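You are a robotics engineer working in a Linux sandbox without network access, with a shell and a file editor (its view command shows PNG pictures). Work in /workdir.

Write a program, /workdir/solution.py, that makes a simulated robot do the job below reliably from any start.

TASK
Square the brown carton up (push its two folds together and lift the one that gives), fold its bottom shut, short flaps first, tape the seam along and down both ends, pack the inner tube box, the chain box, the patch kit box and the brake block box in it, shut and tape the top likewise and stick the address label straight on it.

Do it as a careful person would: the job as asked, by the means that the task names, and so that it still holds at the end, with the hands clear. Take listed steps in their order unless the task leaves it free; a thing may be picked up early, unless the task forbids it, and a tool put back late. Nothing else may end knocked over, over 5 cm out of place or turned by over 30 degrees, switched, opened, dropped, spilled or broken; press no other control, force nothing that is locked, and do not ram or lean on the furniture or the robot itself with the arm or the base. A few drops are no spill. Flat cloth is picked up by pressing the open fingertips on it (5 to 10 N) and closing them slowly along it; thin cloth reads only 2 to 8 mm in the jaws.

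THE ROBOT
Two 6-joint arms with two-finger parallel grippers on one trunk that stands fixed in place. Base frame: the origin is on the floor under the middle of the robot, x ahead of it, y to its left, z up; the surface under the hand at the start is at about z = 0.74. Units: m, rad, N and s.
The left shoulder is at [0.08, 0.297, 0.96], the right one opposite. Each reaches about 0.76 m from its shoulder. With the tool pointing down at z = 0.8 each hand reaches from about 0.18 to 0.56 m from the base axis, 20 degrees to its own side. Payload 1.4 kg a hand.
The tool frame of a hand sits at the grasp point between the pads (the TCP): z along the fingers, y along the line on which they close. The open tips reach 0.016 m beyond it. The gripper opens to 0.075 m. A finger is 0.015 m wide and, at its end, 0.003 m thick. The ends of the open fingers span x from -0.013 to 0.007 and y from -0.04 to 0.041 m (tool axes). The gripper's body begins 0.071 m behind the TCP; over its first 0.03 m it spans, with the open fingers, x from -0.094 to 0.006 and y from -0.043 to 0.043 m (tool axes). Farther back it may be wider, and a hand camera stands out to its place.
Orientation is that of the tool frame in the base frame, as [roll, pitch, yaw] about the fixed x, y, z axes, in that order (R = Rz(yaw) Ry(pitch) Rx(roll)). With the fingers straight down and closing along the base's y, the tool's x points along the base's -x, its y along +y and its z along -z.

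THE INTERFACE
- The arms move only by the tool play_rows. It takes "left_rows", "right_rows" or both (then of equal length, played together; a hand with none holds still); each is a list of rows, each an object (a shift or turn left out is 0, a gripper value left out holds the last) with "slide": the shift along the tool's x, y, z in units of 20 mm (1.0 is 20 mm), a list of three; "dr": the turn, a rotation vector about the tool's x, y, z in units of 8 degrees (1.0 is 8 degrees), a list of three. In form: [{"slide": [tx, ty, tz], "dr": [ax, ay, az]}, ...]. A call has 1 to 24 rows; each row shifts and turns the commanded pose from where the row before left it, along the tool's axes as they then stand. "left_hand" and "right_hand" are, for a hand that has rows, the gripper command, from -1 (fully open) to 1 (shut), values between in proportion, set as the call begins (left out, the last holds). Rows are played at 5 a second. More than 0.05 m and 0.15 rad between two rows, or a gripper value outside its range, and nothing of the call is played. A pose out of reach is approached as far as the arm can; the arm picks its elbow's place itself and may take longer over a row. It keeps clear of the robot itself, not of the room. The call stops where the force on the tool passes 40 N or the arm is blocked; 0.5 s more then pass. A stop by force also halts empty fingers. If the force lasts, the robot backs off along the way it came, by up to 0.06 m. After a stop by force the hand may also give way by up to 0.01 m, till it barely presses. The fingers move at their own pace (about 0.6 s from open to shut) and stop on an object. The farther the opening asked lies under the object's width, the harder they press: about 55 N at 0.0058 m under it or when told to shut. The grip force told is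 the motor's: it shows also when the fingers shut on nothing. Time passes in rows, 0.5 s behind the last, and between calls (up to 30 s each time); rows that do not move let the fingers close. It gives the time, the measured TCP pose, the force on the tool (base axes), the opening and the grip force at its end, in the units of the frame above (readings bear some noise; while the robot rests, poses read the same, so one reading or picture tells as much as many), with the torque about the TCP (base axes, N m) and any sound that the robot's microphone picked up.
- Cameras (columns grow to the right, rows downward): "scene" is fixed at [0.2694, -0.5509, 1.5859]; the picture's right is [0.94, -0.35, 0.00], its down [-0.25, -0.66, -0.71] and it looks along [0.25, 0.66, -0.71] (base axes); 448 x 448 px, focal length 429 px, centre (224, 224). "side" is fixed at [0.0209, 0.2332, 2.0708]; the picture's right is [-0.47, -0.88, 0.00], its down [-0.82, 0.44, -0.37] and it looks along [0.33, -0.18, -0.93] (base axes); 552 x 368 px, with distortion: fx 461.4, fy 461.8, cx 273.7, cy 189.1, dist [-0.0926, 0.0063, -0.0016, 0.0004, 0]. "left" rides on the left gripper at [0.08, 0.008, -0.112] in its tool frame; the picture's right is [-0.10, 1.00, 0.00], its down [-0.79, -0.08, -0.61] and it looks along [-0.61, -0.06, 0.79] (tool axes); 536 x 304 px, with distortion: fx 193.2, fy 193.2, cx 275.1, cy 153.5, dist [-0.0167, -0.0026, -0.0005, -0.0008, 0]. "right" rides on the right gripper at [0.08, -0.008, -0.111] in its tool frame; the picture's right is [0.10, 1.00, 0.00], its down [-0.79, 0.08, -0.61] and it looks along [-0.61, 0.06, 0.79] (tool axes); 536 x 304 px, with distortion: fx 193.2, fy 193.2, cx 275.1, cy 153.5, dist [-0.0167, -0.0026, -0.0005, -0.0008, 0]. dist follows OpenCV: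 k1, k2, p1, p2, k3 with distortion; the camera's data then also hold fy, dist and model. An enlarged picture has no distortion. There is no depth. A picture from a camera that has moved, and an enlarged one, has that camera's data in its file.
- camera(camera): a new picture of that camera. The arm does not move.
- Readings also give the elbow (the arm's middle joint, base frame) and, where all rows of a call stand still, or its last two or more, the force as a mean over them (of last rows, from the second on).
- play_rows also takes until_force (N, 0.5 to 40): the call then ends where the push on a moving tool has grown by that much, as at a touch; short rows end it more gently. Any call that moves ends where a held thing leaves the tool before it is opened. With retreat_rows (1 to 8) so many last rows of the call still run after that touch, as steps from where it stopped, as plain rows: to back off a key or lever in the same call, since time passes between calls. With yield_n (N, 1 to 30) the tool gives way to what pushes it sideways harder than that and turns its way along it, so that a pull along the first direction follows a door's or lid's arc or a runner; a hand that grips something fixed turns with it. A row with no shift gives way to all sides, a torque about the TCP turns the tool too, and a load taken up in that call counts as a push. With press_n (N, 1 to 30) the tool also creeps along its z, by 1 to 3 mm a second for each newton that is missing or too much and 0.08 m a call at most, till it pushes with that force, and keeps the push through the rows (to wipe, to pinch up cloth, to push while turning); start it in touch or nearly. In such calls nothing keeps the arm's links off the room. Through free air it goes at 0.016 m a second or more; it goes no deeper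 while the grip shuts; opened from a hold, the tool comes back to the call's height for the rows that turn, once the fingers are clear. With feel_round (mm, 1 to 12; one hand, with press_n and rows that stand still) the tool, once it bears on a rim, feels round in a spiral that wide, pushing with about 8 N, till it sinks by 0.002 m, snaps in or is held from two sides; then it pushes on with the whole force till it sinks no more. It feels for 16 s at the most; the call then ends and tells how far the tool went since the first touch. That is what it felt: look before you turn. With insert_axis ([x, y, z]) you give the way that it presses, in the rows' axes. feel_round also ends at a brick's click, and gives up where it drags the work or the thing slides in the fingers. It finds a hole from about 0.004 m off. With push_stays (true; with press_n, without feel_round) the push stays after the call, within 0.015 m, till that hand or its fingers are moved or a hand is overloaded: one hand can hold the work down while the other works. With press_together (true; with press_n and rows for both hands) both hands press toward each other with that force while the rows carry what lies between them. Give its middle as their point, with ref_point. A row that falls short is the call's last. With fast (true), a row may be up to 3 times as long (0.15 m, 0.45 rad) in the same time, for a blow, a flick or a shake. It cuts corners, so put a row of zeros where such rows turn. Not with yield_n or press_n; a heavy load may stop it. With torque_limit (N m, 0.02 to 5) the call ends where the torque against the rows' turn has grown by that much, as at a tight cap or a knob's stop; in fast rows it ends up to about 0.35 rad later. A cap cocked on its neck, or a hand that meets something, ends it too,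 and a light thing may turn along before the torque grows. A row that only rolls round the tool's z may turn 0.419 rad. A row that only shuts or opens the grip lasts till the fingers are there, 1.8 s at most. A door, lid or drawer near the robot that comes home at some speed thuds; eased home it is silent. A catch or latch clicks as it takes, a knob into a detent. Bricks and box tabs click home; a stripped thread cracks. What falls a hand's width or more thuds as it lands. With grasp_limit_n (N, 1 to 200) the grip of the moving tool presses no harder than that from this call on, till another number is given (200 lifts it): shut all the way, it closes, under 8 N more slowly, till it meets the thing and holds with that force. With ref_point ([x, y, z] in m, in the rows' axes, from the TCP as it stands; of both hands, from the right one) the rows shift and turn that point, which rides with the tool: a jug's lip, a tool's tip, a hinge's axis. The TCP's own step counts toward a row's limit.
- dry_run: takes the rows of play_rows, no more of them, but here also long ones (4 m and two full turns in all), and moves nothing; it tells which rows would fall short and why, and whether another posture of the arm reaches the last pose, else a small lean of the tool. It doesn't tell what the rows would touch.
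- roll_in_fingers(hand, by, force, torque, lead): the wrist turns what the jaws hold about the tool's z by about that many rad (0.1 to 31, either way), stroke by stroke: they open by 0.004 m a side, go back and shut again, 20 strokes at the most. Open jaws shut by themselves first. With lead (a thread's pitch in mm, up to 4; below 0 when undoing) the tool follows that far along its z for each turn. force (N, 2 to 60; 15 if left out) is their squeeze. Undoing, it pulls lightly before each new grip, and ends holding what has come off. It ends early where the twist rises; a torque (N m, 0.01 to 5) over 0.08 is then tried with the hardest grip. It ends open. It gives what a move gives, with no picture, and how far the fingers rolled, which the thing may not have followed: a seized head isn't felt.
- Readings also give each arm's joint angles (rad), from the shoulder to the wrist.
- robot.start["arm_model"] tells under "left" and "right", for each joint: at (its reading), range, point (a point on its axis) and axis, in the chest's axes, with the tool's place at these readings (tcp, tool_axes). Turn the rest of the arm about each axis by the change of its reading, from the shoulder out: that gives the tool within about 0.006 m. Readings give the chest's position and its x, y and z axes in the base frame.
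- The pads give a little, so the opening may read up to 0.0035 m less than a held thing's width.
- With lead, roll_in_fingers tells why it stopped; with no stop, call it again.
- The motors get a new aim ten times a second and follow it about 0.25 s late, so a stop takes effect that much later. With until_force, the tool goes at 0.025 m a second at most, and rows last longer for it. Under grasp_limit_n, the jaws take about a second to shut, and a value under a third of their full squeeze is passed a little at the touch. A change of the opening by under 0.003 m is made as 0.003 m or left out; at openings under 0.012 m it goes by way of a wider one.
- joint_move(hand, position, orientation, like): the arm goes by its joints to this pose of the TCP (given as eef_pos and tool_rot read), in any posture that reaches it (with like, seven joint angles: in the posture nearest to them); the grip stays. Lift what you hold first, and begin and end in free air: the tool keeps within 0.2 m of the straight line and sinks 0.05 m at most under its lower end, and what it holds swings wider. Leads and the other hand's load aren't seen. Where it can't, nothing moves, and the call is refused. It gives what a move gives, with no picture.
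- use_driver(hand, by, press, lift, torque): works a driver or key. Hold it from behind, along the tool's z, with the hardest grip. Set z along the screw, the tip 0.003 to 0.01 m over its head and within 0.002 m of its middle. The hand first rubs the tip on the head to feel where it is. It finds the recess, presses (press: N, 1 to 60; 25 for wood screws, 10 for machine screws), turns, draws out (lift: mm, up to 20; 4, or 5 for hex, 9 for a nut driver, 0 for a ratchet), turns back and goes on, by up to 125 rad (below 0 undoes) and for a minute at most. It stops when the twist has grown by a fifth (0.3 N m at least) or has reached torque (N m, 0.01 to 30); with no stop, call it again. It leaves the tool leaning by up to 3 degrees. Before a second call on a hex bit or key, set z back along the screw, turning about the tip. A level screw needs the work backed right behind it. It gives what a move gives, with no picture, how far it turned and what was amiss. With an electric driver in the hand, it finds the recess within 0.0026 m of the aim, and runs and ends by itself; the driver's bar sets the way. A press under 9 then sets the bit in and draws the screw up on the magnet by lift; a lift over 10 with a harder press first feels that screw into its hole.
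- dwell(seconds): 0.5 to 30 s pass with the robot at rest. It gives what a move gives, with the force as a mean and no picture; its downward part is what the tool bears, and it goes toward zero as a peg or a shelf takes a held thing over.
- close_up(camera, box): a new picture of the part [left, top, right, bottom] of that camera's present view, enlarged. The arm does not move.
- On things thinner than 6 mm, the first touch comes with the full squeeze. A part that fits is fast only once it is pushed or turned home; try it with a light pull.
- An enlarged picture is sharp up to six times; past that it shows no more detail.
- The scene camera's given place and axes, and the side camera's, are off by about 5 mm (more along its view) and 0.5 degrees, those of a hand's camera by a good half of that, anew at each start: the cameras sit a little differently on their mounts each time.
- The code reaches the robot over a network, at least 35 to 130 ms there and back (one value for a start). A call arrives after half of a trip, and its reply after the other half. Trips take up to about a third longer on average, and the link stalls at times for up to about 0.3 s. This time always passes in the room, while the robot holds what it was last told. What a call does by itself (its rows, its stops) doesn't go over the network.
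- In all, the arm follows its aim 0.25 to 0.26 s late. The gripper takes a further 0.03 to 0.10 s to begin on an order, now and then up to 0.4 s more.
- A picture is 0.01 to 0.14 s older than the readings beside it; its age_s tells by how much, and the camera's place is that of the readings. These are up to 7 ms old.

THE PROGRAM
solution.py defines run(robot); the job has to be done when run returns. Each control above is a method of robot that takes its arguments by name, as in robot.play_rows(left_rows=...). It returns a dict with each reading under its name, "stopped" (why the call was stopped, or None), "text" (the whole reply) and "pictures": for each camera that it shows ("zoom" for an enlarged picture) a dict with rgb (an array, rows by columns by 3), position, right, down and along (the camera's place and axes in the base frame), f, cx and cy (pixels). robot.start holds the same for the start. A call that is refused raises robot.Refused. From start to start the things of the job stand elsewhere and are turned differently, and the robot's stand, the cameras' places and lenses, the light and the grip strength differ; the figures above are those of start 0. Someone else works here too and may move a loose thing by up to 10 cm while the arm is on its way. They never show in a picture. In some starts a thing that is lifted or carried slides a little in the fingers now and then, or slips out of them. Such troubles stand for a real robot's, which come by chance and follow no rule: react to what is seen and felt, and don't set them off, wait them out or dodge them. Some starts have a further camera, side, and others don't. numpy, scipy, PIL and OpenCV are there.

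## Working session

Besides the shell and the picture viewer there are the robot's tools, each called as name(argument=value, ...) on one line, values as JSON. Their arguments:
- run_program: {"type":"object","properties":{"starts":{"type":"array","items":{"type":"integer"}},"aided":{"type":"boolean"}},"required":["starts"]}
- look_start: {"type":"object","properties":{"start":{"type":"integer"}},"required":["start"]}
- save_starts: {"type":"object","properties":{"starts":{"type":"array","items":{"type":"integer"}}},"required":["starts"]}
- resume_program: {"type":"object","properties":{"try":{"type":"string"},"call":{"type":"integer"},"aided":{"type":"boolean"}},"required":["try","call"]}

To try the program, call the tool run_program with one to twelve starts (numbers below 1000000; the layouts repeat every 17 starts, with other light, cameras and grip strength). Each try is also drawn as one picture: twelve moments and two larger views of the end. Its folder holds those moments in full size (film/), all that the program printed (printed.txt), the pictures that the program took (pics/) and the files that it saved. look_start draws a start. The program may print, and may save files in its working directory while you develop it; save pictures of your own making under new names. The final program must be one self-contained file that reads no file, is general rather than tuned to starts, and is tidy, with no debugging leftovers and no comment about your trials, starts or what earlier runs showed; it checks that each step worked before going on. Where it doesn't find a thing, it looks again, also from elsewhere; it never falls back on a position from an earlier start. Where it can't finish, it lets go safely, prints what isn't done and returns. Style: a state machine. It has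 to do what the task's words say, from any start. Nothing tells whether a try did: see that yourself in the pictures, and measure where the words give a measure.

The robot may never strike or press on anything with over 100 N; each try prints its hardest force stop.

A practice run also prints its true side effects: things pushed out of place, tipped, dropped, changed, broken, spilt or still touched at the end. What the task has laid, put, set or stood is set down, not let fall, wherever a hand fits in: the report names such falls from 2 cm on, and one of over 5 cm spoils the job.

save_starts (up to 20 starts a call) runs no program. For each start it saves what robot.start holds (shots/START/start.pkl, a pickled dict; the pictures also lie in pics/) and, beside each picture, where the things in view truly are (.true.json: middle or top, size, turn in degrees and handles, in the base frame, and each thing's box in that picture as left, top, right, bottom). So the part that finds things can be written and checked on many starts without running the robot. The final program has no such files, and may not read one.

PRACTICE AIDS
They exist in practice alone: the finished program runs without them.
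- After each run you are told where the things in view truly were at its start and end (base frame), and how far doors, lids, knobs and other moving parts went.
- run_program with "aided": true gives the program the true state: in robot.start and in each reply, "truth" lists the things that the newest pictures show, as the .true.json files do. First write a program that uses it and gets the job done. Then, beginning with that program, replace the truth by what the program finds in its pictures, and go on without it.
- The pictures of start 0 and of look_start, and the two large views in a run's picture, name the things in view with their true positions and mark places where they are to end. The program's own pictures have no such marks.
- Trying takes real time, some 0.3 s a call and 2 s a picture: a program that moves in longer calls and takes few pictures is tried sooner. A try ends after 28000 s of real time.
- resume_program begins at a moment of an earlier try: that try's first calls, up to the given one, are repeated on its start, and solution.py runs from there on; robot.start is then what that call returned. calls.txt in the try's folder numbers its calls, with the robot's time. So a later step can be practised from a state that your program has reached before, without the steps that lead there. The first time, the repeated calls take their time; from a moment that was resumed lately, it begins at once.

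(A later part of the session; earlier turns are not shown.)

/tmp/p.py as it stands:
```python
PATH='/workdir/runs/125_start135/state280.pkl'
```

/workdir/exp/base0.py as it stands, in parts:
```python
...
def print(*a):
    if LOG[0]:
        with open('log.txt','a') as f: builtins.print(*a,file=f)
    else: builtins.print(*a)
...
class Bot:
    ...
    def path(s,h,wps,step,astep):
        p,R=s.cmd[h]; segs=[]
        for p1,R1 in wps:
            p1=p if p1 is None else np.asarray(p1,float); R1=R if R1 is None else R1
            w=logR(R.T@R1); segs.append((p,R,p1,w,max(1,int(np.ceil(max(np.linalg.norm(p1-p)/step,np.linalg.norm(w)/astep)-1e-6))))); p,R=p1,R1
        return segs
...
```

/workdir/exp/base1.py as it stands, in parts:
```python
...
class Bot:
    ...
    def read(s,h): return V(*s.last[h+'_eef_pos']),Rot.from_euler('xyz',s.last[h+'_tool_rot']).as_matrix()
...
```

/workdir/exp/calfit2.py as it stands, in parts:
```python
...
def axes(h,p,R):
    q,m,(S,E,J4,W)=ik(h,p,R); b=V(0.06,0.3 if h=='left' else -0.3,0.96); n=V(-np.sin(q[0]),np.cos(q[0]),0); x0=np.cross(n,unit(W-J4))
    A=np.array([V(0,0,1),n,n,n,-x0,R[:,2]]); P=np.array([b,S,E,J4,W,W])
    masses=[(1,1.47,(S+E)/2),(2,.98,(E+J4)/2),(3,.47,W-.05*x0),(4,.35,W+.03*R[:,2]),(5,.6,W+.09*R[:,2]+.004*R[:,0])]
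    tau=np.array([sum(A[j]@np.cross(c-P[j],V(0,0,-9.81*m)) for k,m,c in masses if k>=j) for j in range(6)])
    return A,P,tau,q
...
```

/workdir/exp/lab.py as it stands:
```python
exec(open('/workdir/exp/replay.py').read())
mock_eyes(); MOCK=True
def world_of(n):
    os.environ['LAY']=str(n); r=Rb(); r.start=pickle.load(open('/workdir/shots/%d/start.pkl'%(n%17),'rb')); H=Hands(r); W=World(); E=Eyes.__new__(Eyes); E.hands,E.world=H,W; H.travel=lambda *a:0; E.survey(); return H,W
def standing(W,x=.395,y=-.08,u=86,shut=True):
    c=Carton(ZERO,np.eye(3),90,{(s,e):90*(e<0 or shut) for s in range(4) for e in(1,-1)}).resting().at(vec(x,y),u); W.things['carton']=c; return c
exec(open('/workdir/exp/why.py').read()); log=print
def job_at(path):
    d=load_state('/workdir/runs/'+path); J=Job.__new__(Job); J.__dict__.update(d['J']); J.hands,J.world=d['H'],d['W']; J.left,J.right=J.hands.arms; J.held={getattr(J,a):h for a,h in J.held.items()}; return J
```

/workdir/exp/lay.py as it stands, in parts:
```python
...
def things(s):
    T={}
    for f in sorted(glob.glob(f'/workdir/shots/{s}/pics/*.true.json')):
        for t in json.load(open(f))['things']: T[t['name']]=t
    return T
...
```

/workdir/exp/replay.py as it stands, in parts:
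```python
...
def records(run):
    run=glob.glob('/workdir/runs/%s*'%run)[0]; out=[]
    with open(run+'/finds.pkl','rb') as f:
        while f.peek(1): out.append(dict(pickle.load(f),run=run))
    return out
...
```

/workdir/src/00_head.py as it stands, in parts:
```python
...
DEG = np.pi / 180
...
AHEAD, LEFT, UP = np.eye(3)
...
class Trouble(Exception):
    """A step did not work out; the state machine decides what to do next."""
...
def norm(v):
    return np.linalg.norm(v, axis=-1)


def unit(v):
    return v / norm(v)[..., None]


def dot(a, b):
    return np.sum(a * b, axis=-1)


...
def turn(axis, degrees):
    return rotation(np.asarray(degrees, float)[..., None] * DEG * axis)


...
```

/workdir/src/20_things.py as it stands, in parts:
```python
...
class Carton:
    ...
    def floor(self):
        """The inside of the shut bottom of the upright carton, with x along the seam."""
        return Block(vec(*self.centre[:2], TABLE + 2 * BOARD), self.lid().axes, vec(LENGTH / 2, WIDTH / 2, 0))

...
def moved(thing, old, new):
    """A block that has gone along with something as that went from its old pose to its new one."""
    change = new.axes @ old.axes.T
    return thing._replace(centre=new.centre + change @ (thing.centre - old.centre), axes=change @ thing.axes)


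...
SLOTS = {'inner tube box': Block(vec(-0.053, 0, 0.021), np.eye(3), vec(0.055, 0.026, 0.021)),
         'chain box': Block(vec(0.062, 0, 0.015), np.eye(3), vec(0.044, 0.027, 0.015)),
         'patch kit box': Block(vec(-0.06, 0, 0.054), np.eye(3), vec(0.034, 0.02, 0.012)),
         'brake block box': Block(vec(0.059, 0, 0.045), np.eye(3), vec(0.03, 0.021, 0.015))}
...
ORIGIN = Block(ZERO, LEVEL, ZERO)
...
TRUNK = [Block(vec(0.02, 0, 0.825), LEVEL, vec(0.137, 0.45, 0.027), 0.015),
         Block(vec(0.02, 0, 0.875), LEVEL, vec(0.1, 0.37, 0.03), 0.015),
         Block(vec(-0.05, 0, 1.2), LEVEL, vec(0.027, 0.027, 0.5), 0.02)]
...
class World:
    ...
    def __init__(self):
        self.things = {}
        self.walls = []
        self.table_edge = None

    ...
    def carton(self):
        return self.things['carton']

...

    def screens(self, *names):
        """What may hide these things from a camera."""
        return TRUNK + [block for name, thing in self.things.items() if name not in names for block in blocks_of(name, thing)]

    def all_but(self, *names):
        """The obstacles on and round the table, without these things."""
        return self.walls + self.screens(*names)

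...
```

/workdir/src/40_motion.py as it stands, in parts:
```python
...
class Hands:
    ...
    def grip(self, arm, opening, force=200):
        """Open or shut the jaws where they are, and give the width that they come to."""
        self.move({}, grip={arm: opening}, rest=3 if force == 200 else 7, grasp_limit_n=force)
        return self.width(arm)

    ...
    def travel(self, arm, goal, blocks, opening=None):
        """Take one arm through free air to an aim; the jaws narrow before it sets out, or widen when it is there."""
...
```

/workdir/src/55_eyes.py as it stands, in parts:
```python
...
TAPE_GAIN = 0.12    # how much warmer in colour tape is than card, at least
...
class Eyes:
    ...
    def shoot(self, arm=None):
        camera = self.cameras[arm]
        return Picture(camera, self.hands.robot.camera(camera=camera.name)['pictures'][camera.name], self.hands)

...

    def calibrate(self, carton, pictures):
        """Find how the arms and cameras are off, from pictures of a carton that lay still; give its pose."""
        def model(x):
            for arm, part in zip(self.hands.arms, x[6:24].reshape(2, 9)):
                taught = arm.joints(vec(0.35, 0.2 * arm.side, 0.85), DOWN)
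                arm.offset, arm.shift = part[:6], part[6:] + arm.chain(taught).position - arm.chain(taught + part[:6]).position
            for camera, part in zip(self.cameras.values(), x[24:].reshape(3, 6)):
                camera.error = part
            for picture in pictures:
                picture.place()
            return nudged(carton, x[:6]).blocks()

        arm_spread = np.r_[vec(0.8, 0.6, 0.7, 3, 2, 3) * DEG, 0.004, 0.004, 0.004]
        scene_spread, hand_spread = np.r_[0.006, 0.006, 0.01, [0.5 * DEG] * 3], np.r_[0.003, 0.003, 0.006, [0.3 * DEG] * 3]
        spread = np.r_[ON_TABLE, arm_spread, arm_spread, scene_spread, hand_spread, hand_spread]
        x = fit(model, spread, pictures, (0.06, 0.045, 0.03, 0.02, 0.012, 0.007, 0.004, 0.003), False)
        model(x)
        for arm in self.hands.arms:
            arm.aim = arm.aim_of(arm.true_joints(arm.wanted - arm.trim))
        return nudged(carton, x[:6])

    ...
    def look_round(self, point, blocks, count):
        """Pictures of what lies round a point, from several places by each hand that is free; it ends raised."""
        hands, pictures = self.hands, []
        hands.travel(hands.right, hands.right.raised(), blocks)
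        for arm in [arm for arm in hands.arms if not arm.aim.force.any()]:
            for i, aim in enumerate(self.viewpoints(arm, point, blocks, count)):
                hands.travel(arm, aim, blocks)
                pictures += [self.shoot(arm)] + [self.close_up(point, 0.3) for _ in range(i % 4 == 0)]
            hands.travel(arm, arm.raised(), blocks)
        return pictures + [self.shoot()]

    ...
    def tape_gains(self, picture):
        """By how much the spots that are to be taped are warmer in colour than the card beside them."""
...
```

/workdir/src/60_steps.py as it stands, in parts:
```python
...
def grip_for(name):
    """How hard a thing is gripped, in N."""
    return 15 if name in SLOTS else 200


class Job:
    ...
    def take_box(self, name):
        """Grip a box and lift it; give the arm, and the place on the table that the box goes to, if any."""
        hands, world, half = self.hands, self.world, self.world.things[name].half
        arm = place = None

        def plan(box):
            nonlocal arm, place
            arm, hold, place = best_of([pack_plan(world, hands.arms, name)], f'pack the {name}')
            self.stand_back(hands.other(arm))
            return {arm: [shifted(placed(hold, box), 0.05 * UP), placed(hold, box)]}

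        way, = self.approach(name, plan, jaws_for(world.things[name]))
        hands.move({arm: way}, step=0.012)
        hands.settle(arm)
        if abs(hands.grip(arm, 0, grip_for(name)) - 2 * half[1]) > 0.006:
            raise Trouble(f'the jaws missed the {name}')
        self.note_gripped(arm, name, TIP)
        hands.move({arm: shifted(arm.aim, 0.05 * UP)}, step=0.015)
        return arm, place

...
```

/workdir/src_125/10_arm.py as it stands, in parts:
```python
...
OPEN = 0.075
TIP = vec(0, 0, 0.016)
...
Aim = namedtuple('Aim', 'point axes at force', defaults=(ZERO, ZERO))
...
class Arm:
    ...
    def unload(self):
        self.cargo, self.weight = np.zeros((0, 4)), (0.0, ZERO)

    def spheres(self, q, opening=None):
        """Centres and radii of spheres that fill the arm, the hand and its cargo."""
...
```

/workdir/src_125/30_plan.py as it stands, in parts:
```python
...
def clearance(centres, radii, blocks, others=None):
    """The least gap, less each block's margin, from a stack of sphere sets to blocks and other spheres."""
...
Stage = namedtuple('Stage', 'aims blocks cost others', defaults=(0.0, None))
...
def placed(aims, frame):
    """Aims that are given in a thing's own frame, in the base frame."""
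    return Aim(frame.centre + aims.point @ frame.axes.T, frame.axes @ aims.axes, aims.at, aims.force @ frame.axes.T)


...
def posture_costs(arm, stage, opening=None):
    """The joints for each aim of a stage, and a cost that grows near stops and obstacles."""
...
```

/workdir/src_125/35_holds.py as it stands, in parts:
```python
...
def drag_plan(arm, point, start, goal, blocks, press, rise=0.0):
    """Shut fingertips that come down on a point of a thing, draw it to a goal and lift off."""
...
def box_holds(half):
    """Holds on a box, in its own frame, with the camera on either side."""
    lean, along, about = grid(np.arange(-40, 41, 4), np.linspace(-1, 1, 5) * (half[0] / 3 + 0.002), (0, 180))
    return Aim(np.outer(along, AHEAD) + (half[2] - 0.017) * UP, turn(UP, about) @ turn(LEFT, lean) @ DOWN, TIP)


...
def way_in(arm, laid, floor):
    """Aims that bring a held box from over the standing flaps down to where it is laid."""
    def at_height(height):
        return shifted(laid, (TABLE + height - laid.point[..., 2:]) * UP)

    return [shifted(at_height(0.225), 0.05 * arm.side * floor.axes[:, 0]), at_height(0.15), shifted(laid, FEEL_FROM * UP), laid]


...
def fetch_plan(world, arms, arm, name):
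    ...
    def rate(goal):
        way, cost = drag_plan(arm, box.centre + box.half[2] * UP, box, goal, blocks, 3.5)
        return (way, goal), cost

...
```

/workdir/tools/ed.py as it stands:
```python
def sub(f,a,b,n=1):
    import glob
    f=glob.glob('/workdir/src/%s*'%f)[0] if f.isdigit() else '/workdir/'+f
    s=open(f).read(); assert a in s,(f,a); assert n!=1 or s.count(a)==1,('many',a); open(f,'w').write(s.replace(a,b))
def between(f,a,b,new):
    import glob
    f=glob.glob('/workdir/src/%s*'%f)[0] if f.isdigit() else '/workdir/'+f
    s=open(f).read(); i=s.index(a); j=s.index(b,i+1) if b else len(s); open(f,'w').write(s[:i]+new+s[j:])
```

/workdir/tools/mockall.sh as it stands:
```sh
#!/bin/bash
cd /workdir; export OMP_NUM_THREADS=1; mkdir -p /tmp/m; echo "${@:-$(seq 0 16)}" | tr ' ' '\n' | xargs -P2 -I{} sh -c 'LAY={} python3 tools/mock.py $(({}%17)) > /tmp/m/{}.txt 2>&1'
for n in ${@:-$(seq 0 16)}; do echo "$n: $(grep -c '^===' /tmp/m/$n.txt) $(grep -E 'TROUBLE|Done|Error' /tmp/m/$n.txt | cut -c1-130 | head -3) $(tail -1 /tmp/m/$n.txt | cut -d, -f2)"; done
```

```bash
cd /workdir; sed -n '/^# .*pack\|^def jaws_for/,/^def fetch_plan/p' src/35_holds.py | head -100; grep -n "^def free_place" -A22 src/35_holds.py; grep -n "^def load_of" -A12 src/35_holds.py; grep -n "SLOTS" src/*.py | cut -c1-150
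```

```text
def jaws_for(box):
    return min(OPEN, 2 * box.half[1] + 0.024)


def hold_costs(arm, box, blocks):
    """The cost of each hold on a box that lies on the table."""
    holds = box_holds(box.half)
    return 40 * np.abs(holds.point[:, 0]) + grasp_costs(arm, holds, box, blocks, jaws_for(box))


def way_in(arm, laid, floor):
    """Aims that bring a held box from over the standing flaps down to where it is laid."""
    def at_height(height):
        return shifted(laid, (TABLE + height - laid.point[..., 2:]) * UP)

    return [shifted(at_height(0.225), 0.05 * arm.side * floor.axes[:, 0]), at_height(0.15), shifted(laid, FEEL_FROM * UP), laid]


def slot_costs(world, arm, carton, name, holds=None, brush=0.0):
    """For each hold on a box, the cost of laying it in its place, if the hand may brush the carton by so much."""
    holds, names, arm = holds or box_holds(SLOTS[name].half), list(SLOTS), copy(arm)
    arm.unload()
    about = turn(UP, 180 * (holds.axes[:, 0, 0] * arm.side < 0))
    laid = placed(Aim(SLOTS[name].centre + dot(about, holds.point[:, None]), about @ holds.axes, TIP), carton.floor())
    blocks = world.all_but('carton', *names) + [block._replace(margin=-brush) for block in carton.blocks()]
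    blocks += [moved(SLOTS[k], ORIGIN, carton.floor()) for k in names[:names.index(name)]]
    return 2 * np.max([posture_costs(arm, Stage(aims, blocks), 2 * SLOTS[name].half[1] + 0.008)[1]
                       for aims in way_in(arm, laid, carton.floor())], 0)


def packer_of(arms, name):
    """Between the standing flaps a hand fits only when it leans, so each hand packs the far half of the carton."""
    return arms[int(SLOTS[name].centre[0] > 0)]


def pack_plan(world, arms, name):
    """The arm and the hold to take a box with; and a better place on the table, if it cannot go straight in."""
    box, packer, blocks = world.things[name], packer_of(arms, name), [TABLE_TOP] + world.all_but(name)
    inside, here = slot_costs(world, packer, world.carton, name), {arm: hold_costs(arm, box, blocks) for arm in arms}
    options = [(packer, None, here[packer] + inside)]
    for x, y, course in zip(*grid(np.arange(0.24, 0.5, 0.04), np.arange(0.08, 0.34, 0.04), range(0, 180, 30))):
        pose = box._replace(centre=vec(x, y, box.centre[2]), axes=turn(UP, course))
        if options[0][2].min() > 10 and x > world.table_edge + 0.06 and clearance(corners_of(pose), 0, blocks[1:]) > 0.02:
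            after = 6 + np.min(hold_costs(packer, pose, blocks) + inside)
            options += [(arm, way_round, after + here[arm] + hold_costs(arm, way_round, blocks))
                        for arm in arms if after + here[arm].min() < min(option[2].min() for option in options)
                        for way_round in (pose, pose._replace(axes=turn(UP, course + 180)))]
    arm, place, costs = min(options, key=lambda option: option[2].min())
    return (arm, pick(box_holds(box.half), costs.argmin()), place), costs.min()


def fetch_plan(world, arms, arm, name):
481:def free_place(world, arm, name, hold, home):
482-    """A free place on the table for a held thing, as near to where it came from as can be."""
483-    places = [home._replace(centre=home.centre + vec(x, y, 0)) for x, y in zip(*grid(*[np.arange(-0.12, 0.13, 0.04)] * 2))]
484-    return best_of([(place, 50 * apart(place, home) + UNFIT * (place.centre[0] < min(home.centre[0], world.table_edge + 0.07))
485-                     + way_cost(arm, [placed(hold, place), shifted(placed(hold, place), 0.07 * UP)], world.all_but()))
486-                    for place in places], f'put the {name} down')
487-
488-
489-# Places of the fingertips that hold the label, as (along the label, over it, how far the fingers point down).
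490-LABEL_DOWN = [(0.027, 0.08, 25), (0.027, 0.055, 25), (0.012, 0.035, 28), (0.004, 0.018, 30), (0.002, 0.006, 33)]
491-LABEL_AWAY = [(0.002, 0.01, 33), (-0.033, 0.02, 33), (-0.1, 0.06, 33)]
492-
493-
494-def label_hold(slant):
495-    """A hold on the label's free end, in its own frame, with the fingers at a slant to its length."""
496-    return Aim(np.multiply.outer(-0.041 - 0.00013 * np.abs(slant), AHEAD), axes_from(heading(slant), -LEFT), TIP)
497-
498-
499-def label_aim(label, hold, along, height, pitch):
500-    point = hold.point + np.multiply.outer(along, AHEAD) + np.multiply.outer(height, UP)
501-    return placed(Aim(point, turn(LEFT, pitch) @ hold.axes, TIP), label)
502-
503-
src/20_things.py:164:SLOTS = {'inner tube box': Block(vec(-0.053, 0, 0.021), np.eye(3), vec(0.055, 0.026, 0.021)),
src/20_things.py:168:BOX_WEIGHTS = dict(zip(SLOTS, (1.3, 2.5, 0.3, 0.5)))
src/35_holds.py:431:    holds, names, arm = holds or box_holds(SLOTS[name].half), list(SLOTS), copy(arm)
src/35_holds.py:434:    laid = placed(Aim(SLOTS[name].centre + dot(about, holds.point[:, None]), about @ holds.axes, TIP), carton.floor())
src/35_holds.py:436:    blocks += [moved(SLOTS[k], ORIGIN, carton.floor()) for k in names[:names.index(name)]]
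src/35_holds.py:437:    return 2 * np.max([posture_costs(arm, Stage(aims, blocks), 2 * SLOTS[name].half[1] + 0.008)[1]
src/35_holds.py:443:    return arms[int(SLOTS[name].centre[0] > 0)]
src/55_eyes.py:39:HALVES = {'feeder': FEEDER_HALF, 'gun': GUN_HALF, **{name: slot.half for name, slot in SLOTS.items()}}
src/60_steps.py:13:    return 15 if name in SLOTS else 200
src/60_steps.py:36:        self.unpacked = list(SLOTS)
src/60_steps.py:69:        for name in [name for name in ('gun', *SLOTS) if name in world.things]:
src/60_steps.py:70:            if world.carton.holds(eyes.seek(name, [world.things[name]], pictures, TUMBLED).centre) and name in SLOTS:
src/60_steps.py:693:            return moved(SLOTS[name]._replace(axes=way_round), ORIGIN, world.carton.floor())
```

```bash
cd /workdir; ls runs/127_start137/state11*.pkl; cat > /tmp/t.py <<'EOF'
exec(open('/workdir/exp/lab.py').read())
j=job_at('127_start137/state1138.pkl'); a=j.right
print((a.read/DEG).round(), a.opening); c,r=a.spheres(a.read); c=c-a.shift
g=np.array([clearance(c[i:i+1],r[i:i+1],TRUNK) for i in range(len(r))]); 
for i in np.argsort(g)[:5]: print(i,len(r),c[i],r[i],g[i])
d=norm(c-a.base)-r; print([(i,round(d[i],3)) for i in np.argsort(d)[:5]])
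EOF
python3 /tmp/t.py
```

```text
runs/127_start137/state1107.pkl
runs/127_start137/state1138.pkl
runs/127_start137/state1166.pkl
[ 15. -30. 144.  36. -23.   1.] 0.0458
38 50 [ 0.141 -0.281  0.971] 0.019 0.03484139776229858
37 50 [ 0.142 -0.307  0.98 ] 0.019 0.043996253967285154
34 50 [ 0.162 -0.29   0.983] 0.009 0.06445906704664231
33 50 [ 0.171 -0.288  0.988] 0.009 0.07379950231313706
32 50 [ 0.18  -0.286  0.994] 0.009 0.08340806162357331
[(np.int64(49), np.float64(0.062)), (np.int64(38), np.float64(0.065)), (np.int64(37), np.float64(0.065)), (np.int64(34), np.float64(0.096)), (np.int64(33), np.float64(0.106))]
```

```bash
cd /workdir/tools; python3 - <<'EOF'
from ed import *
sub('20','''        self.things = {}
        self.walls = []''','''        self.things = {}
        self.slots = dict(SLOTS)
        self.walls = []''')
sub('20','''    def screens(self, *names):''','''    def roll_over(self, name):
        """Note that a box lies on another of its long faces than was thought; it is then packed that way."""
        box, slot = self.things[name], self.slots[name]
        half, rise = box.half[[0, 2, 1]], (box.half[1] - box.half[2]) * UP
        self.things[name] = box._replace(centre=box.centre + rise, half=half)
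        for other, above in self.slots.items():
            if above.centre[0] * slot.centre[0] > 0 and above.centre[2] > slot.centre[2]:
                self.slots[other] = above._replace(centre=above.centre + 2 * rise)
        self.slots[name] = slot._replace(centre=slot.centre + rise, half=half)

    def screens(self, *names):''')
sub('35','min(OPEN, 2 * box.half[1] + 0.024)','min(OPEN, 2 * max(box.half[1:]) + 0.024)')
between('35','    holds, names, arm = holds or box_holds(SLOTS[name].half)','def packer_of','''    slot, names, arm = world.slots[name], list(SLOTS), copy(arm)
    holds = holds or box_holds(slot.half)
    arm.unload()
    about = turn(UP, 180 * (holds.axes[:, 0, 0] * arm.side < 0))
    laid = placed(Aim(slot.centre + dot(about, holds.point[:, None]), about @ holds.axes, TIP), carton.floor())
    blocks = world.all_but('carton', *names) + [block._replace(margin=-brush) for block in carton.blocks()]
    blocks += [moved(world.slots[k], ORIGIN, carton.floor()) for k in names[:names.index(name)]]
    return 2 * np.max([posture_costs(arm, Stage(aims, blocks), 2 * slot.half[1] + 0.008)[1]
                       for aims in way_in(arm, laid, carton.floor())], 0)


''')
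sub('35','''        way, cost = drag_plan(arm, box.centre + box.half[2] * UP, box, goal, blocks, 3.5)
''','''        behind = 0.007 * unit(box.centre - goal.centre)     # pressed farther ahead, the box would tip over
        way, cost = drag_plan(arm, box.centre + box.half[2] * UP + behind, box, goal, blocks, 3.5)
''')
sub('60','moved(SLOTS[name]._replace(axes=way_round)','moved(world.slots[name]._replace(axes=way_round)')
sub('60','''        if abs(hands.grip(arm, 0, grip_for(name)) - 2 * half[1]) > 0.006:
            raise Trouble(f'the jaws missed the {name}')
''','''        lying, on_edge = np.abs(hands.grip(arm, 0, grip_for(name)) + 0.001 - 2 * half[1:]) < 0.005
        if on_edge:
            world.roll_over(name)
            raise Trouble(f'the {name} has rolled over')
        if not lying:
            raise Trouble(f'the jaws missed the {name}')
''')
sub('55','''    def calibrate(self, carton, pictures):''','''    def shoot_from(self, arm, aim, blocks):
        """A picture by a hand's camera from an aim, or from as near to it as the arm gets."""
        with suppress(Trouble):
            self.hands.travel(arm, aim, blocks)
        return self.shoot(arm)

    def calibrate(self, carton, pictures):''')
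sub('55','''                hands.travel(arm, aim, blocks)
                pictures += [self.shoot(arm)] + [self''','''                pictures += [self.shoot_from(arm, aim, blocks)] + [self''')
sub('55','''                    hands.travel(arm, aim, blocks)
                    shows |= self.tape_gains(self.shoot(arm)) > TAPE_GAIN''','''                    shows |= self.tape_gains(self.shoot_from(arm, aim, blocks)) > TAPE_GAIN''')
EOF
cd ..; grep -h "common" runs/125_start13[578]/log.txt runs/127*/log.txt | cut -c1-200; for r in 125_start135 127_start135; do grep "take_in" runs/$r/log.txt | cut -c1-130; done; cat > /tmp/t.py <<'EOF'
exec(open('/workdir/exp/replay.py').read())
W={}
for run in sorted(glob.glob('/workdir/runs/11[678]_*')+glob.glob('/workdir/runs/12[57]_*')):
    for rec in records(os.path.basename(run)):
        if rec['kind']=='held' and rec['name']!='gun': W.setdefault(rec['name'],[]).append(round(1e3*(rec['pictures'][0][3][rec['arm']+'_gripper_width']-2*SLOTS[rec['name']].half[1]),1))
for k,v in W.items(): print(k,len(v),min(v),np.median(v),max(v))
EOF
python3 /tmp/t.py; sed -n 8,14p runs/127_start135/calls.txt
```

```text
common [0. 0. 0.] edge 0.260 wall 0.530 [-1.2 -0.9  0.2  0.3  1.  -1. ] [ 0.2 -0.3 -0.3 -0.5 -1.4  2.7]
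common [-2.572  2.716  0.   ] edge 0.210 wall 0.540 [ 0.9  0.1 -0.2 -0.4 -1.2 -0.3] [ 0.9 -0.1  0.   2.1  1.7  1.1]
common [-6.404 -1.013  0.   ] edge 0.165 wall 0.575 [ 0.   0.1  0.3  1.8 -2.2  4. ] [-0.1  0.4 -0.2  3.3  1.8  4.3]
common [0. 0. 0.] edge 0.260 wall 0.525 [-1.2 -0.5  0.2  0.   1.  -0.9] [ 0.2 -0.1 -0.4 -0.6 -1.3  2.5]
common [-2.548  2.524  0.   ] edge 0.215 wall 0.540 [ 0.8  0.  -0.1 -0.5 -1.2 -0.3] [ 0.9 -0.1  0.   2.1  1.7  1.1]
common [-6.358 -1.204  0.   ] edge 0.165 wall 0.575 [-0.  -0.   0.4  1.7 -2.2  4. ] [-0.   0.4 -0.1  3.2  1.8  4.2]
#48 take_in brake block box [0.648 0.359 0.755] -110 | off 625 slrl 2.66/0.14 2s -8 -5 +0 yaw-2.6 <<<<13
#48 take_in brake block box [0.648 0.359 0.755] -110 | off 0 slrl 3.89/0.43 2s -8 -5 +0 yaw-2.6 <<<<13
#48 take_in label [0.679 0.209 0.815] 172 | off 324 slrl 5.09/0.37 2s -7 -6 +0 yaw-1.3 <<<<11
#68 take_in brake block box [0.648 0.359 0.755] -109 | off 630 slrl 2.63/0.08 2s -8 -5 +0 yaw-2.4 <<<<13
#68 take_in brake block box [0.648 0.359 0.755] -109 | off 0 slrl 3.80/0.23 2s -8 -5 +0 yaw-2.4 <<<<13
#68 take_in label [0.679 0.209 0.815] 172 | off 324 slrl 5.03/0.34 2s -7 -6 +0 yaw-1.1 <<<<11
inner tube box 37 -1.0 -0.8 -0.1
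chain box 49 -0.7 -0.4 0.1
patch kit box 32 -1.1 -0.9 -0.5
brake block box 45 -0.5 -0.2 0.2
8 16.6 s camera
9 16.7 s close_up
10 20.4 s play_rows
11 21.2 s joint_move
12 21.4 s camera
13 26.7 s play_rows
14 27.5 s joint_move
```

```bash
cd /workdir; ls runs/127_start135/state5[5-9]*.pkl; echo "World.slots=dict(SLOTS)" > /tmp/p.py; cat tools/job.sh; tools/job.sh "'/workdir/runs/127_start135/state590.pkl',troubles=4,until='fold_long_flaps'" /tmp/p.py
```

```text
runs/127_start135/state576.pkl
runs/127_start135/state592.pkl
#!/bin/bash
# tools/job.sh "python args of drive" [more files]
cd /workdir; A="$1"; shift; cat src/*.py exp/dev.py exp/why.py exp/aid.py exp/drive.py > solution.py; echo "def run(robot): drive(robot,$A)" >> solution.py; cat /dev/null "$@" >> solution.py; python3 -m py_compile solution.py
```

resume_program(try="127_start135", call=590, aided=true)

```text
start 135: the program crashed; ended at 964 s after 0 calls; force stops 0; side effects: none; picture: runs/128_start135/film.png
truly, at the start (base frame, m): brown carton middle [0.449, -0.021, 0.742], turned -65.0 degrees; inner tube box middle [0.378, 0.254, 0.761], turned 150.0 degrees; brown carton inside top [0.409, -0.04, 0.823], turned -65.0 degrees; chain box middle [0.381, 0.375, 0.755], turned 108.0 degrees; patch kit box middle [0.529, 0.237, 0.752], turned -152.0 degrees; brake block box middle [0.656, 0.364, 0.755], turned 73.0 degrees; address label middle [0.686, 0.215, 0.815], turned -97.0 degrees; brown carton left bottom flap middle [0.357, -0.031, 0.748], turned to 0.0 degrees (shut 90.0, open 0.0); brown carton front bottom flap middle [0.367, -0.06, 0.742], turned to 0.0 degrees (shut 90.0, open 0.0); brown carton left wall middle [0.436, 0.007, 0.748], turned to 2.0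 degrees (shut 90.0, open 0.0); brown carton back bottom flap middle [0.435, -0.204, 0.751], turned to 0.0 degrees (shut 90.0, open 0.0); brown carton left top flap middle [0.515, 0.044, 0.748], turned to 0.0 degrees (shut 90.0, open 0.0); brown carton back wall middle [0.517, -0.165, 0.751], turned to 178.0 degrees (shut 90.0, open 0.0); brown carton front top flap middle [0.532, 0.019, 0.742], turned to 0.0 degrees (shut 90.0, open 0.0); brown carton back top flap middle [0.6, -0.126, 0.751], turned to 0.0 degrees (shut 90.0, open 0.0); label feeder middle [0.712, 0.212, 0.777], turned -97.0 degrees
truly, at the end (base frame, m): brown carton middle [0.473, -0.089, 0.792], turned -91.0 degrees; inner tube box middle [0.391, -0.141, 0.768], turned 88.0 degrees; brown carton inside top [0.392, -0.087, 0.748], turned -91.0 degrees; chain box middle [0.397, -0.025, 0.762], turned 89.0 degrees; patch kit box middle [0.392, -0.149, 0.801], turned 89.0 degrees; brake block box middle [0.627, 0.37, 0.761], turned 81.0 degrees; address label middle [0.686, 0.215, 0.815], turned -97.0 degrees; label feeder middle [0.712, 0.212, 0.777], turned -97.0 degrees; brown carton right top flap middle [0.39, -0.2, 0.88], turned to -0.0 degrees (shut 90.0, open 0.0); brown carton left wall middle [0.393, 0.024, 0.792], turned to 89.2 degrees (shut 90.0, open 0.0); brown carton left top flap middle [0.393, 0.024, 0.88], turned to 0.0 degrees (shut 90.0, open 0.0); brown carton back top flap middle [0.311, -0.088, 0.884], turned to 1.3 degrees (shut 90.0, open 0.0); brown carton left bottom flap middle [0.393, -0.017, 0.746], turned to 89.9 degrees (shut 90.0, open 0.0); brown carton front top flap middle [0.473, -0.089, 0.884], turned to 0.7 degrees (shut 90.0, open 0.0); brown carton right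 wall middle [0.389, -0.2, 0.792], turned to 89.2 degrees (shut 90.0, open 0.0)
truly, parts that move: brown carton left bottom flap turns from 90 (shut) to 0 (open) degrees: 0 at the start, -3.3 to 115.3 on the way, 89.9 at the end; brown carton front bottom flap turns from 90 (shut) to 0 (open) degrees: 0 at the start, 0 to 90.3 on the way, 90.2 at the end; brown carton left wall turns from 90 (shut) to 0 (open) degrees: 2 at the start, 2 to 135 on the way, 89.2 at the end; brown carton back bottom flap turns from 90 (shut) to 0 (open) degrees: 0 at the start, -1.9 to 90.3 on the way, 90.2 at the end; brown carton left top flap turns from 90 (shut) to 0 (open) degrees: 0 at the start, 0 to 0 on the way, 0 at the end; brown carton back wall turns from 90 (shut) to 0 (open) degrees: 178 at the start, 45 to 178 on the way, 90.8 at the end; brown carton front top flap turns from 90 (shut) to 0 (open) degrees: 0 at the start, -2.6 to 3.1 on the way, 0.7 at the end; brown carton back top flap turns from 90 (shut) to 0 (open) degrees: 0 at the start, -0.6 to 2.8 on the way, 1.3 at the end
Traceback (most recent call last):
  File "solution.py", line 3154, in run
    def run(robot): drive(robot,'/workdir/runs/127_start135/state590.pkl',troubles=4,until='fold_long_flaps')
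                    ~~~~~^^^^^^^^^^^^^^^^^^^^^^^^^^^^^^^^^^^^^^^^^^^^^^^^^^^^^^^^^^^^^^^^^^^^^^^^^^^^^^^^^^^^
  File "solution.py", line 3116, in drive
    J,st=make_job(robot,path); state=getattr(J,state or st); visits=Counter(); left=[troubles]; roll=Job.roll; feel=Hands.feel_ahead
         ~~~~~~~~^^^^^^^^^^^^
  File "solution.py", line 3110, in make_job
    d=load_state(path); J=Job.__new__(Job); J.__dict__.update({'rises':cycle(FOLD_RISES),'seam':None,'track':0,'gun_ready':d['W'].things.get('gun'),'doubts':[],'passes':Counter(),'shifts':0,'pinching':['right']*(d['state']=='hold_seam' and d['H'].right.opening<.001),**d['J']}); J.hands,J.world=d['H'],d['W']; J.left,J.right=J.hands.arms; J.held={getattr(J,a):h for a,h in J.held.items()}
  File "solution.py", line 2952, in load_state
    def load_state(f): return rich(pickle.load(open(f,'rb')))
                                               ~~~~^^^^^^^^
FileNotFoundError: [Errno 2] No such file or directory: '/workdir/runs/127_start135/state590.pkl'
```

```bash
cd /workdir; tools/job.sh "'/workdir/runs/127_start135/state592.pkl',troubles=4,until='fold_long_flaps'" /tmp/p.py
```

```text
(no output)
```

resume_program(try="127_start135", call=590, aided=true)

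```text
start 135: the program ran to its end; ended at 1211 s after 155 calls; force stops 0; side effects: spares carton left top is still touched; spares carton right top is still touched; picture: runs/129_start135/film.png
truly, at the start (base frame, m): brown carton middle [0.449, -0.021, 0.742], turned -65.0 degrees; inner tube box middle [0.378, 0.254, 0.761], turned 150.0 degrees; brown carton inside top [0.409, -0.04, 0.823], turned -65.0 degrees; chain box middle [0.381, 0.375, 0.755], turned 108.0 degrees; patch kit box middle [0.529, 0.237, 0.752], turned -152.0 degrees; brake block box middle [0.656, 0.364, 0.755], turned 73.0 degrees; address label middle [0.686, 0.215, 0.815], turned -97.0 degrees; brown carton left bottom flap middle [0.357, -0.031, 0.748], turned to 0.0 degrees (shut 90.0, open 0.0); brown carton front bottom flap middle [0.367, -0.06, 0.742], turned to 0.0 degrees (shut 90.0, open 0.0); brown carton left wall middle [0.436, 0.007, 0.748], turned to 2.0 degrees (shut 90.0, open 0.0); brown carton back bottom flap middle [0.435, -0.204, 0.751], turned to 0.0 degrees (shut 90.0, open 0.0); brown carton left top flap middle [0.515, 0.044, 0.748], turned to 0.0 degrees (shut 90.0, open 0.0); brown carton back wall middle [0.517, -0.165, 0.751], turned to 178.0 degrees (shut 90.0, open 0.0); brown carton front top flap middle [0.532, 0.019, 0.742], turned to 0.0 degrees (shut 90.0, open 0.0); brown carton back top flap middle [0.6, -0.126, 0.751], turned to 0.0 degrees (shut 90.0, open 0.0); label feeder middle [0.712, 0.212, 0.777], turned -97.0 degrees
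truly, at the end (base frame, m): brown carton middle [0.473, -0.089, 0.792], turned -91.0 degrees; inner tube box middle [0.391, -0.141, 0.768], turned 88.0 degrees; brown carton inside top [0.392, -0.087, 0.748], turned -91.0 degrees; chain box middle [0.397, -0.025, 0.762], turned 89.0 degrees; patch kit box middle [0.392, -0.149, 0.801], turned 89.0 degrees; brake block box middle [0.39, -0.031, 0.798], turned 90.0 degrees; address label middle [0.686, 0.215, 0.815], turned -97.0 degrees; brown carton left top flap middle [0.393, -0.016, 0.831], turned to 101.6 degrees (shut 90.0, open 0.0); brown carton right top flap middle [0.39, -0.16, 0.831], turned to 102.0 degrees (shut 90.0, open 0.0); brown carton back top flap middle [0.31, -0.088, 0.884], turned to 1.3 degrees (shut 90.0, open 0.0); brown carton back wall middle [0.31, -0.088, 0.792], turned to 90.8 degrees (shut 90.0, open 0.0); brown carton front top flap middle [0.473, -0.089, 0.884], turned to 0.7 degrees (shut 90.0, open 0.0); brown carton back bottom flap middle [0.35, -0.089, 0.742], turned to 90.0 degrees (shut 90.0, open 0.0); brown carton front bottom flap middle [0.433, -0.088, 0.742], turned to 90.0 degrees (shut 90.0, open 0.0); brown carton left bottom flap middle [0.393, -0.017, 0.745], turned to 89.8 degrees (shut 90.0, open 0.0); brown carton left wall middle [0.393, 0.023, 0.792], turned to 89.2 degrees (shut 90.0, open 0.0)
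truly, parts that move: brown carton left bottom flap turns from 90 (shut) to 0 (open) degrees: 0 at the start, 0 to 89.9 on the way, 89.8 at the end; brown carton front bottom flap turns from 90 (shut) to 0 (open) degrees: 0 at the start, 0 to 90.2 on the way, 90 at the end; brown carton left wall turns from 90 (shut) to 0 (open) degrees: 2 at the start, 2 to 89.2 on the way, 89.2 at the end; brown carton back bottom flap turns from 90 (shut) to 0 (open) degrees: 0 at the start, 0 to 90.2 on the way, 90 at the end; brown carton left top flap turns from 90 (shut) to 0 (open) degrees: 0 at the start, 0 to 103.3 on the way, 101.6 at the end; brown carton back wall turns from 90 (shut) to 0 (open) degrees: 178 at the start, 90.8 to 178 on the way, 90.8 at the end; brown carton front top flap turns from 90 (shut) to 0 (open) degrees: 0 at the start, 0 to 0.7 on the way, 0.7 at the end; brown carton back top flap turns from 90 (shut) to 0 (open) degrees: 0 at the start, 0 to 1.3 on the way, 1.3 at the end
pack: the brake block box has rolled over
```

```bash
cd /workdir; cut -c1-190 runs/129_start135/log.txt | grep -v "^[lr] " | head -50
```

```text
=== #592 pack t=963 cpu=1 
#602 take_box brake block box [0.622 0.369 0.755] -107 | off 3 slr 1.25/0.53 0s -5 -1 -6 yaw-7.7 <<<<19
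PRINT pack: the brake block box has rolled over
TROUBLE the brake block box has rolled over #607 ['pack:2767', 'take_box:2734']
=== #607 take_stock t=991 cpu=4 
#634 take_stock carton 0.391 -0.088 0.792 u89 z1.00 th89 B0=90 B1=90 B2=90 B3=90 | off 2 lslr 15.65/1.30 6s -6 -0 +0 yaw+0.1 th+0  
#634 take_stock carton 0.391 -0.088 0.792 u89 z1.00 th89 B0=90 B1=90 B2=90 B3=90 | off 0 lslr 15.66/1.30 2s -6 -1 +0 yaw+0.1 th+0  
#634 take_stock gun [ 0.495 -0.495  0.769] 37 | off 8 lslr 4.67/0.00 0s  
#634 take_stock brake block box [0.612 0.367 0.761] -104 | off 15 lslr 3.43/0.41 1s -8 -5 +0 yaw+1.8 <<<<13
=== #634 pack t=1046 cpu=18 
#643 take_box brake block box [0.619 0.37  0.761] -105 | off 10 slr 2.50/0.24 0s -1 -2 +0 yaw+0.8 
#650 held brake block box slid [-0.  0. -1.] [ 0.  -0.1 -0. ] -5 +2 -1 yaw-0.4 tilt-89.7 | -5 +2 -1 yaw-0.4 tilt-89.7 |
   felt 17.5
#667 put_down brake block box [0.359 0.119 0.761] 179 | off 2 sl 1.68/0.02 0s -7 +2 +0 yaw-0.6 <<<<8
=== #667 pack t=1101 cpu=22 
#677 take_box brake block box [0.362 0.117 0.761] 180 | off 5 sr 1.66/0.01 0s -4 +0 +0 yaw-0.0 
#690 pack carton 0.391 -0.088 0.792 u89 z1.00 th89 B0=90 B1=90 B2=90 B3=90 | off 1 sr 2.27/0.15 1s -6 -0 +0 yaw-0.3 th+1  
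#693 held brake block box slid [-2. -2. -1.] [ 0.   0.2 -0.1] +1 +1 -1 yaw-1.0 tilt-89.6 | -1 +0 -2 yaw-1.1 tilt-89.6 |
   felt 18.2
#712 pack carton 0.391 -0.088 0.792 u89 z1.00 th89 B0=90 B1=90 B2=90 B3=90 | off 0 sr 2.49/0.16 1s -6 -0 +0 yaw-0.2 th+1  
#714 pack brake block box [ 0.383 -0.031  0.798] -91 | off 4 sr 1.91/0.08 0s -7 -0 +0 yaw-0.8 
=== #716 fold_short_flaps t=1166 cpu=28 
#728 fold_short_flaps carton 0.391 -0.088 0.792 u89 z1.00 th89 B0=90 B1=90 B2=90 B3=90 | off 1 slr 5.70/0.11 0s -7 -1 +0 yaw-0.5 th+0 T1+3 
#732 fold_short_flaps carton 0.391 -0.088 0.792 u89 z1.00 th89 T0=16 B0=90 B1=90 T2=16 B2=90 B3=90 | off 2 slr 5.84/0.08 0s -8 -1 +0 yaw-0.1 th+1 T1+3 T2-3 <<<<8
#738 confirm carton 0.391 -0.088 0.792 u89 z1.00 th89 T0=58 B0=90 B1=90 T2=105 B2=90 B3=90 | off 2 slr 5.80/0.14 1s -6 -1 +0 yaw-0.0 th-1 T1+4 T3-3 
#747 confirm carton 0.391 -0.089 0.792 u89 z1.00 th89 T0=102 B0=90 B1=90 T2=102 B2=90 B3=90 | off 1 slr 7.19/0.06 0s -7 -1 +0 yaw-0.0 th-0 T3-3 
=== end #747
```

```bash
cd /workdir; tools/job.sh "None,troubles=0"; tools/mockall.sh 16 8 2>&1 | tail -4 | cut -c1-200; tools/job.sh "None,troubles=7"; rm -rf src_130; cp -r src src_130
```

```text
16: 33 PRINT Done.  cpu 71.0
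8: 35 PRINT Done.  cpu 160.6
```

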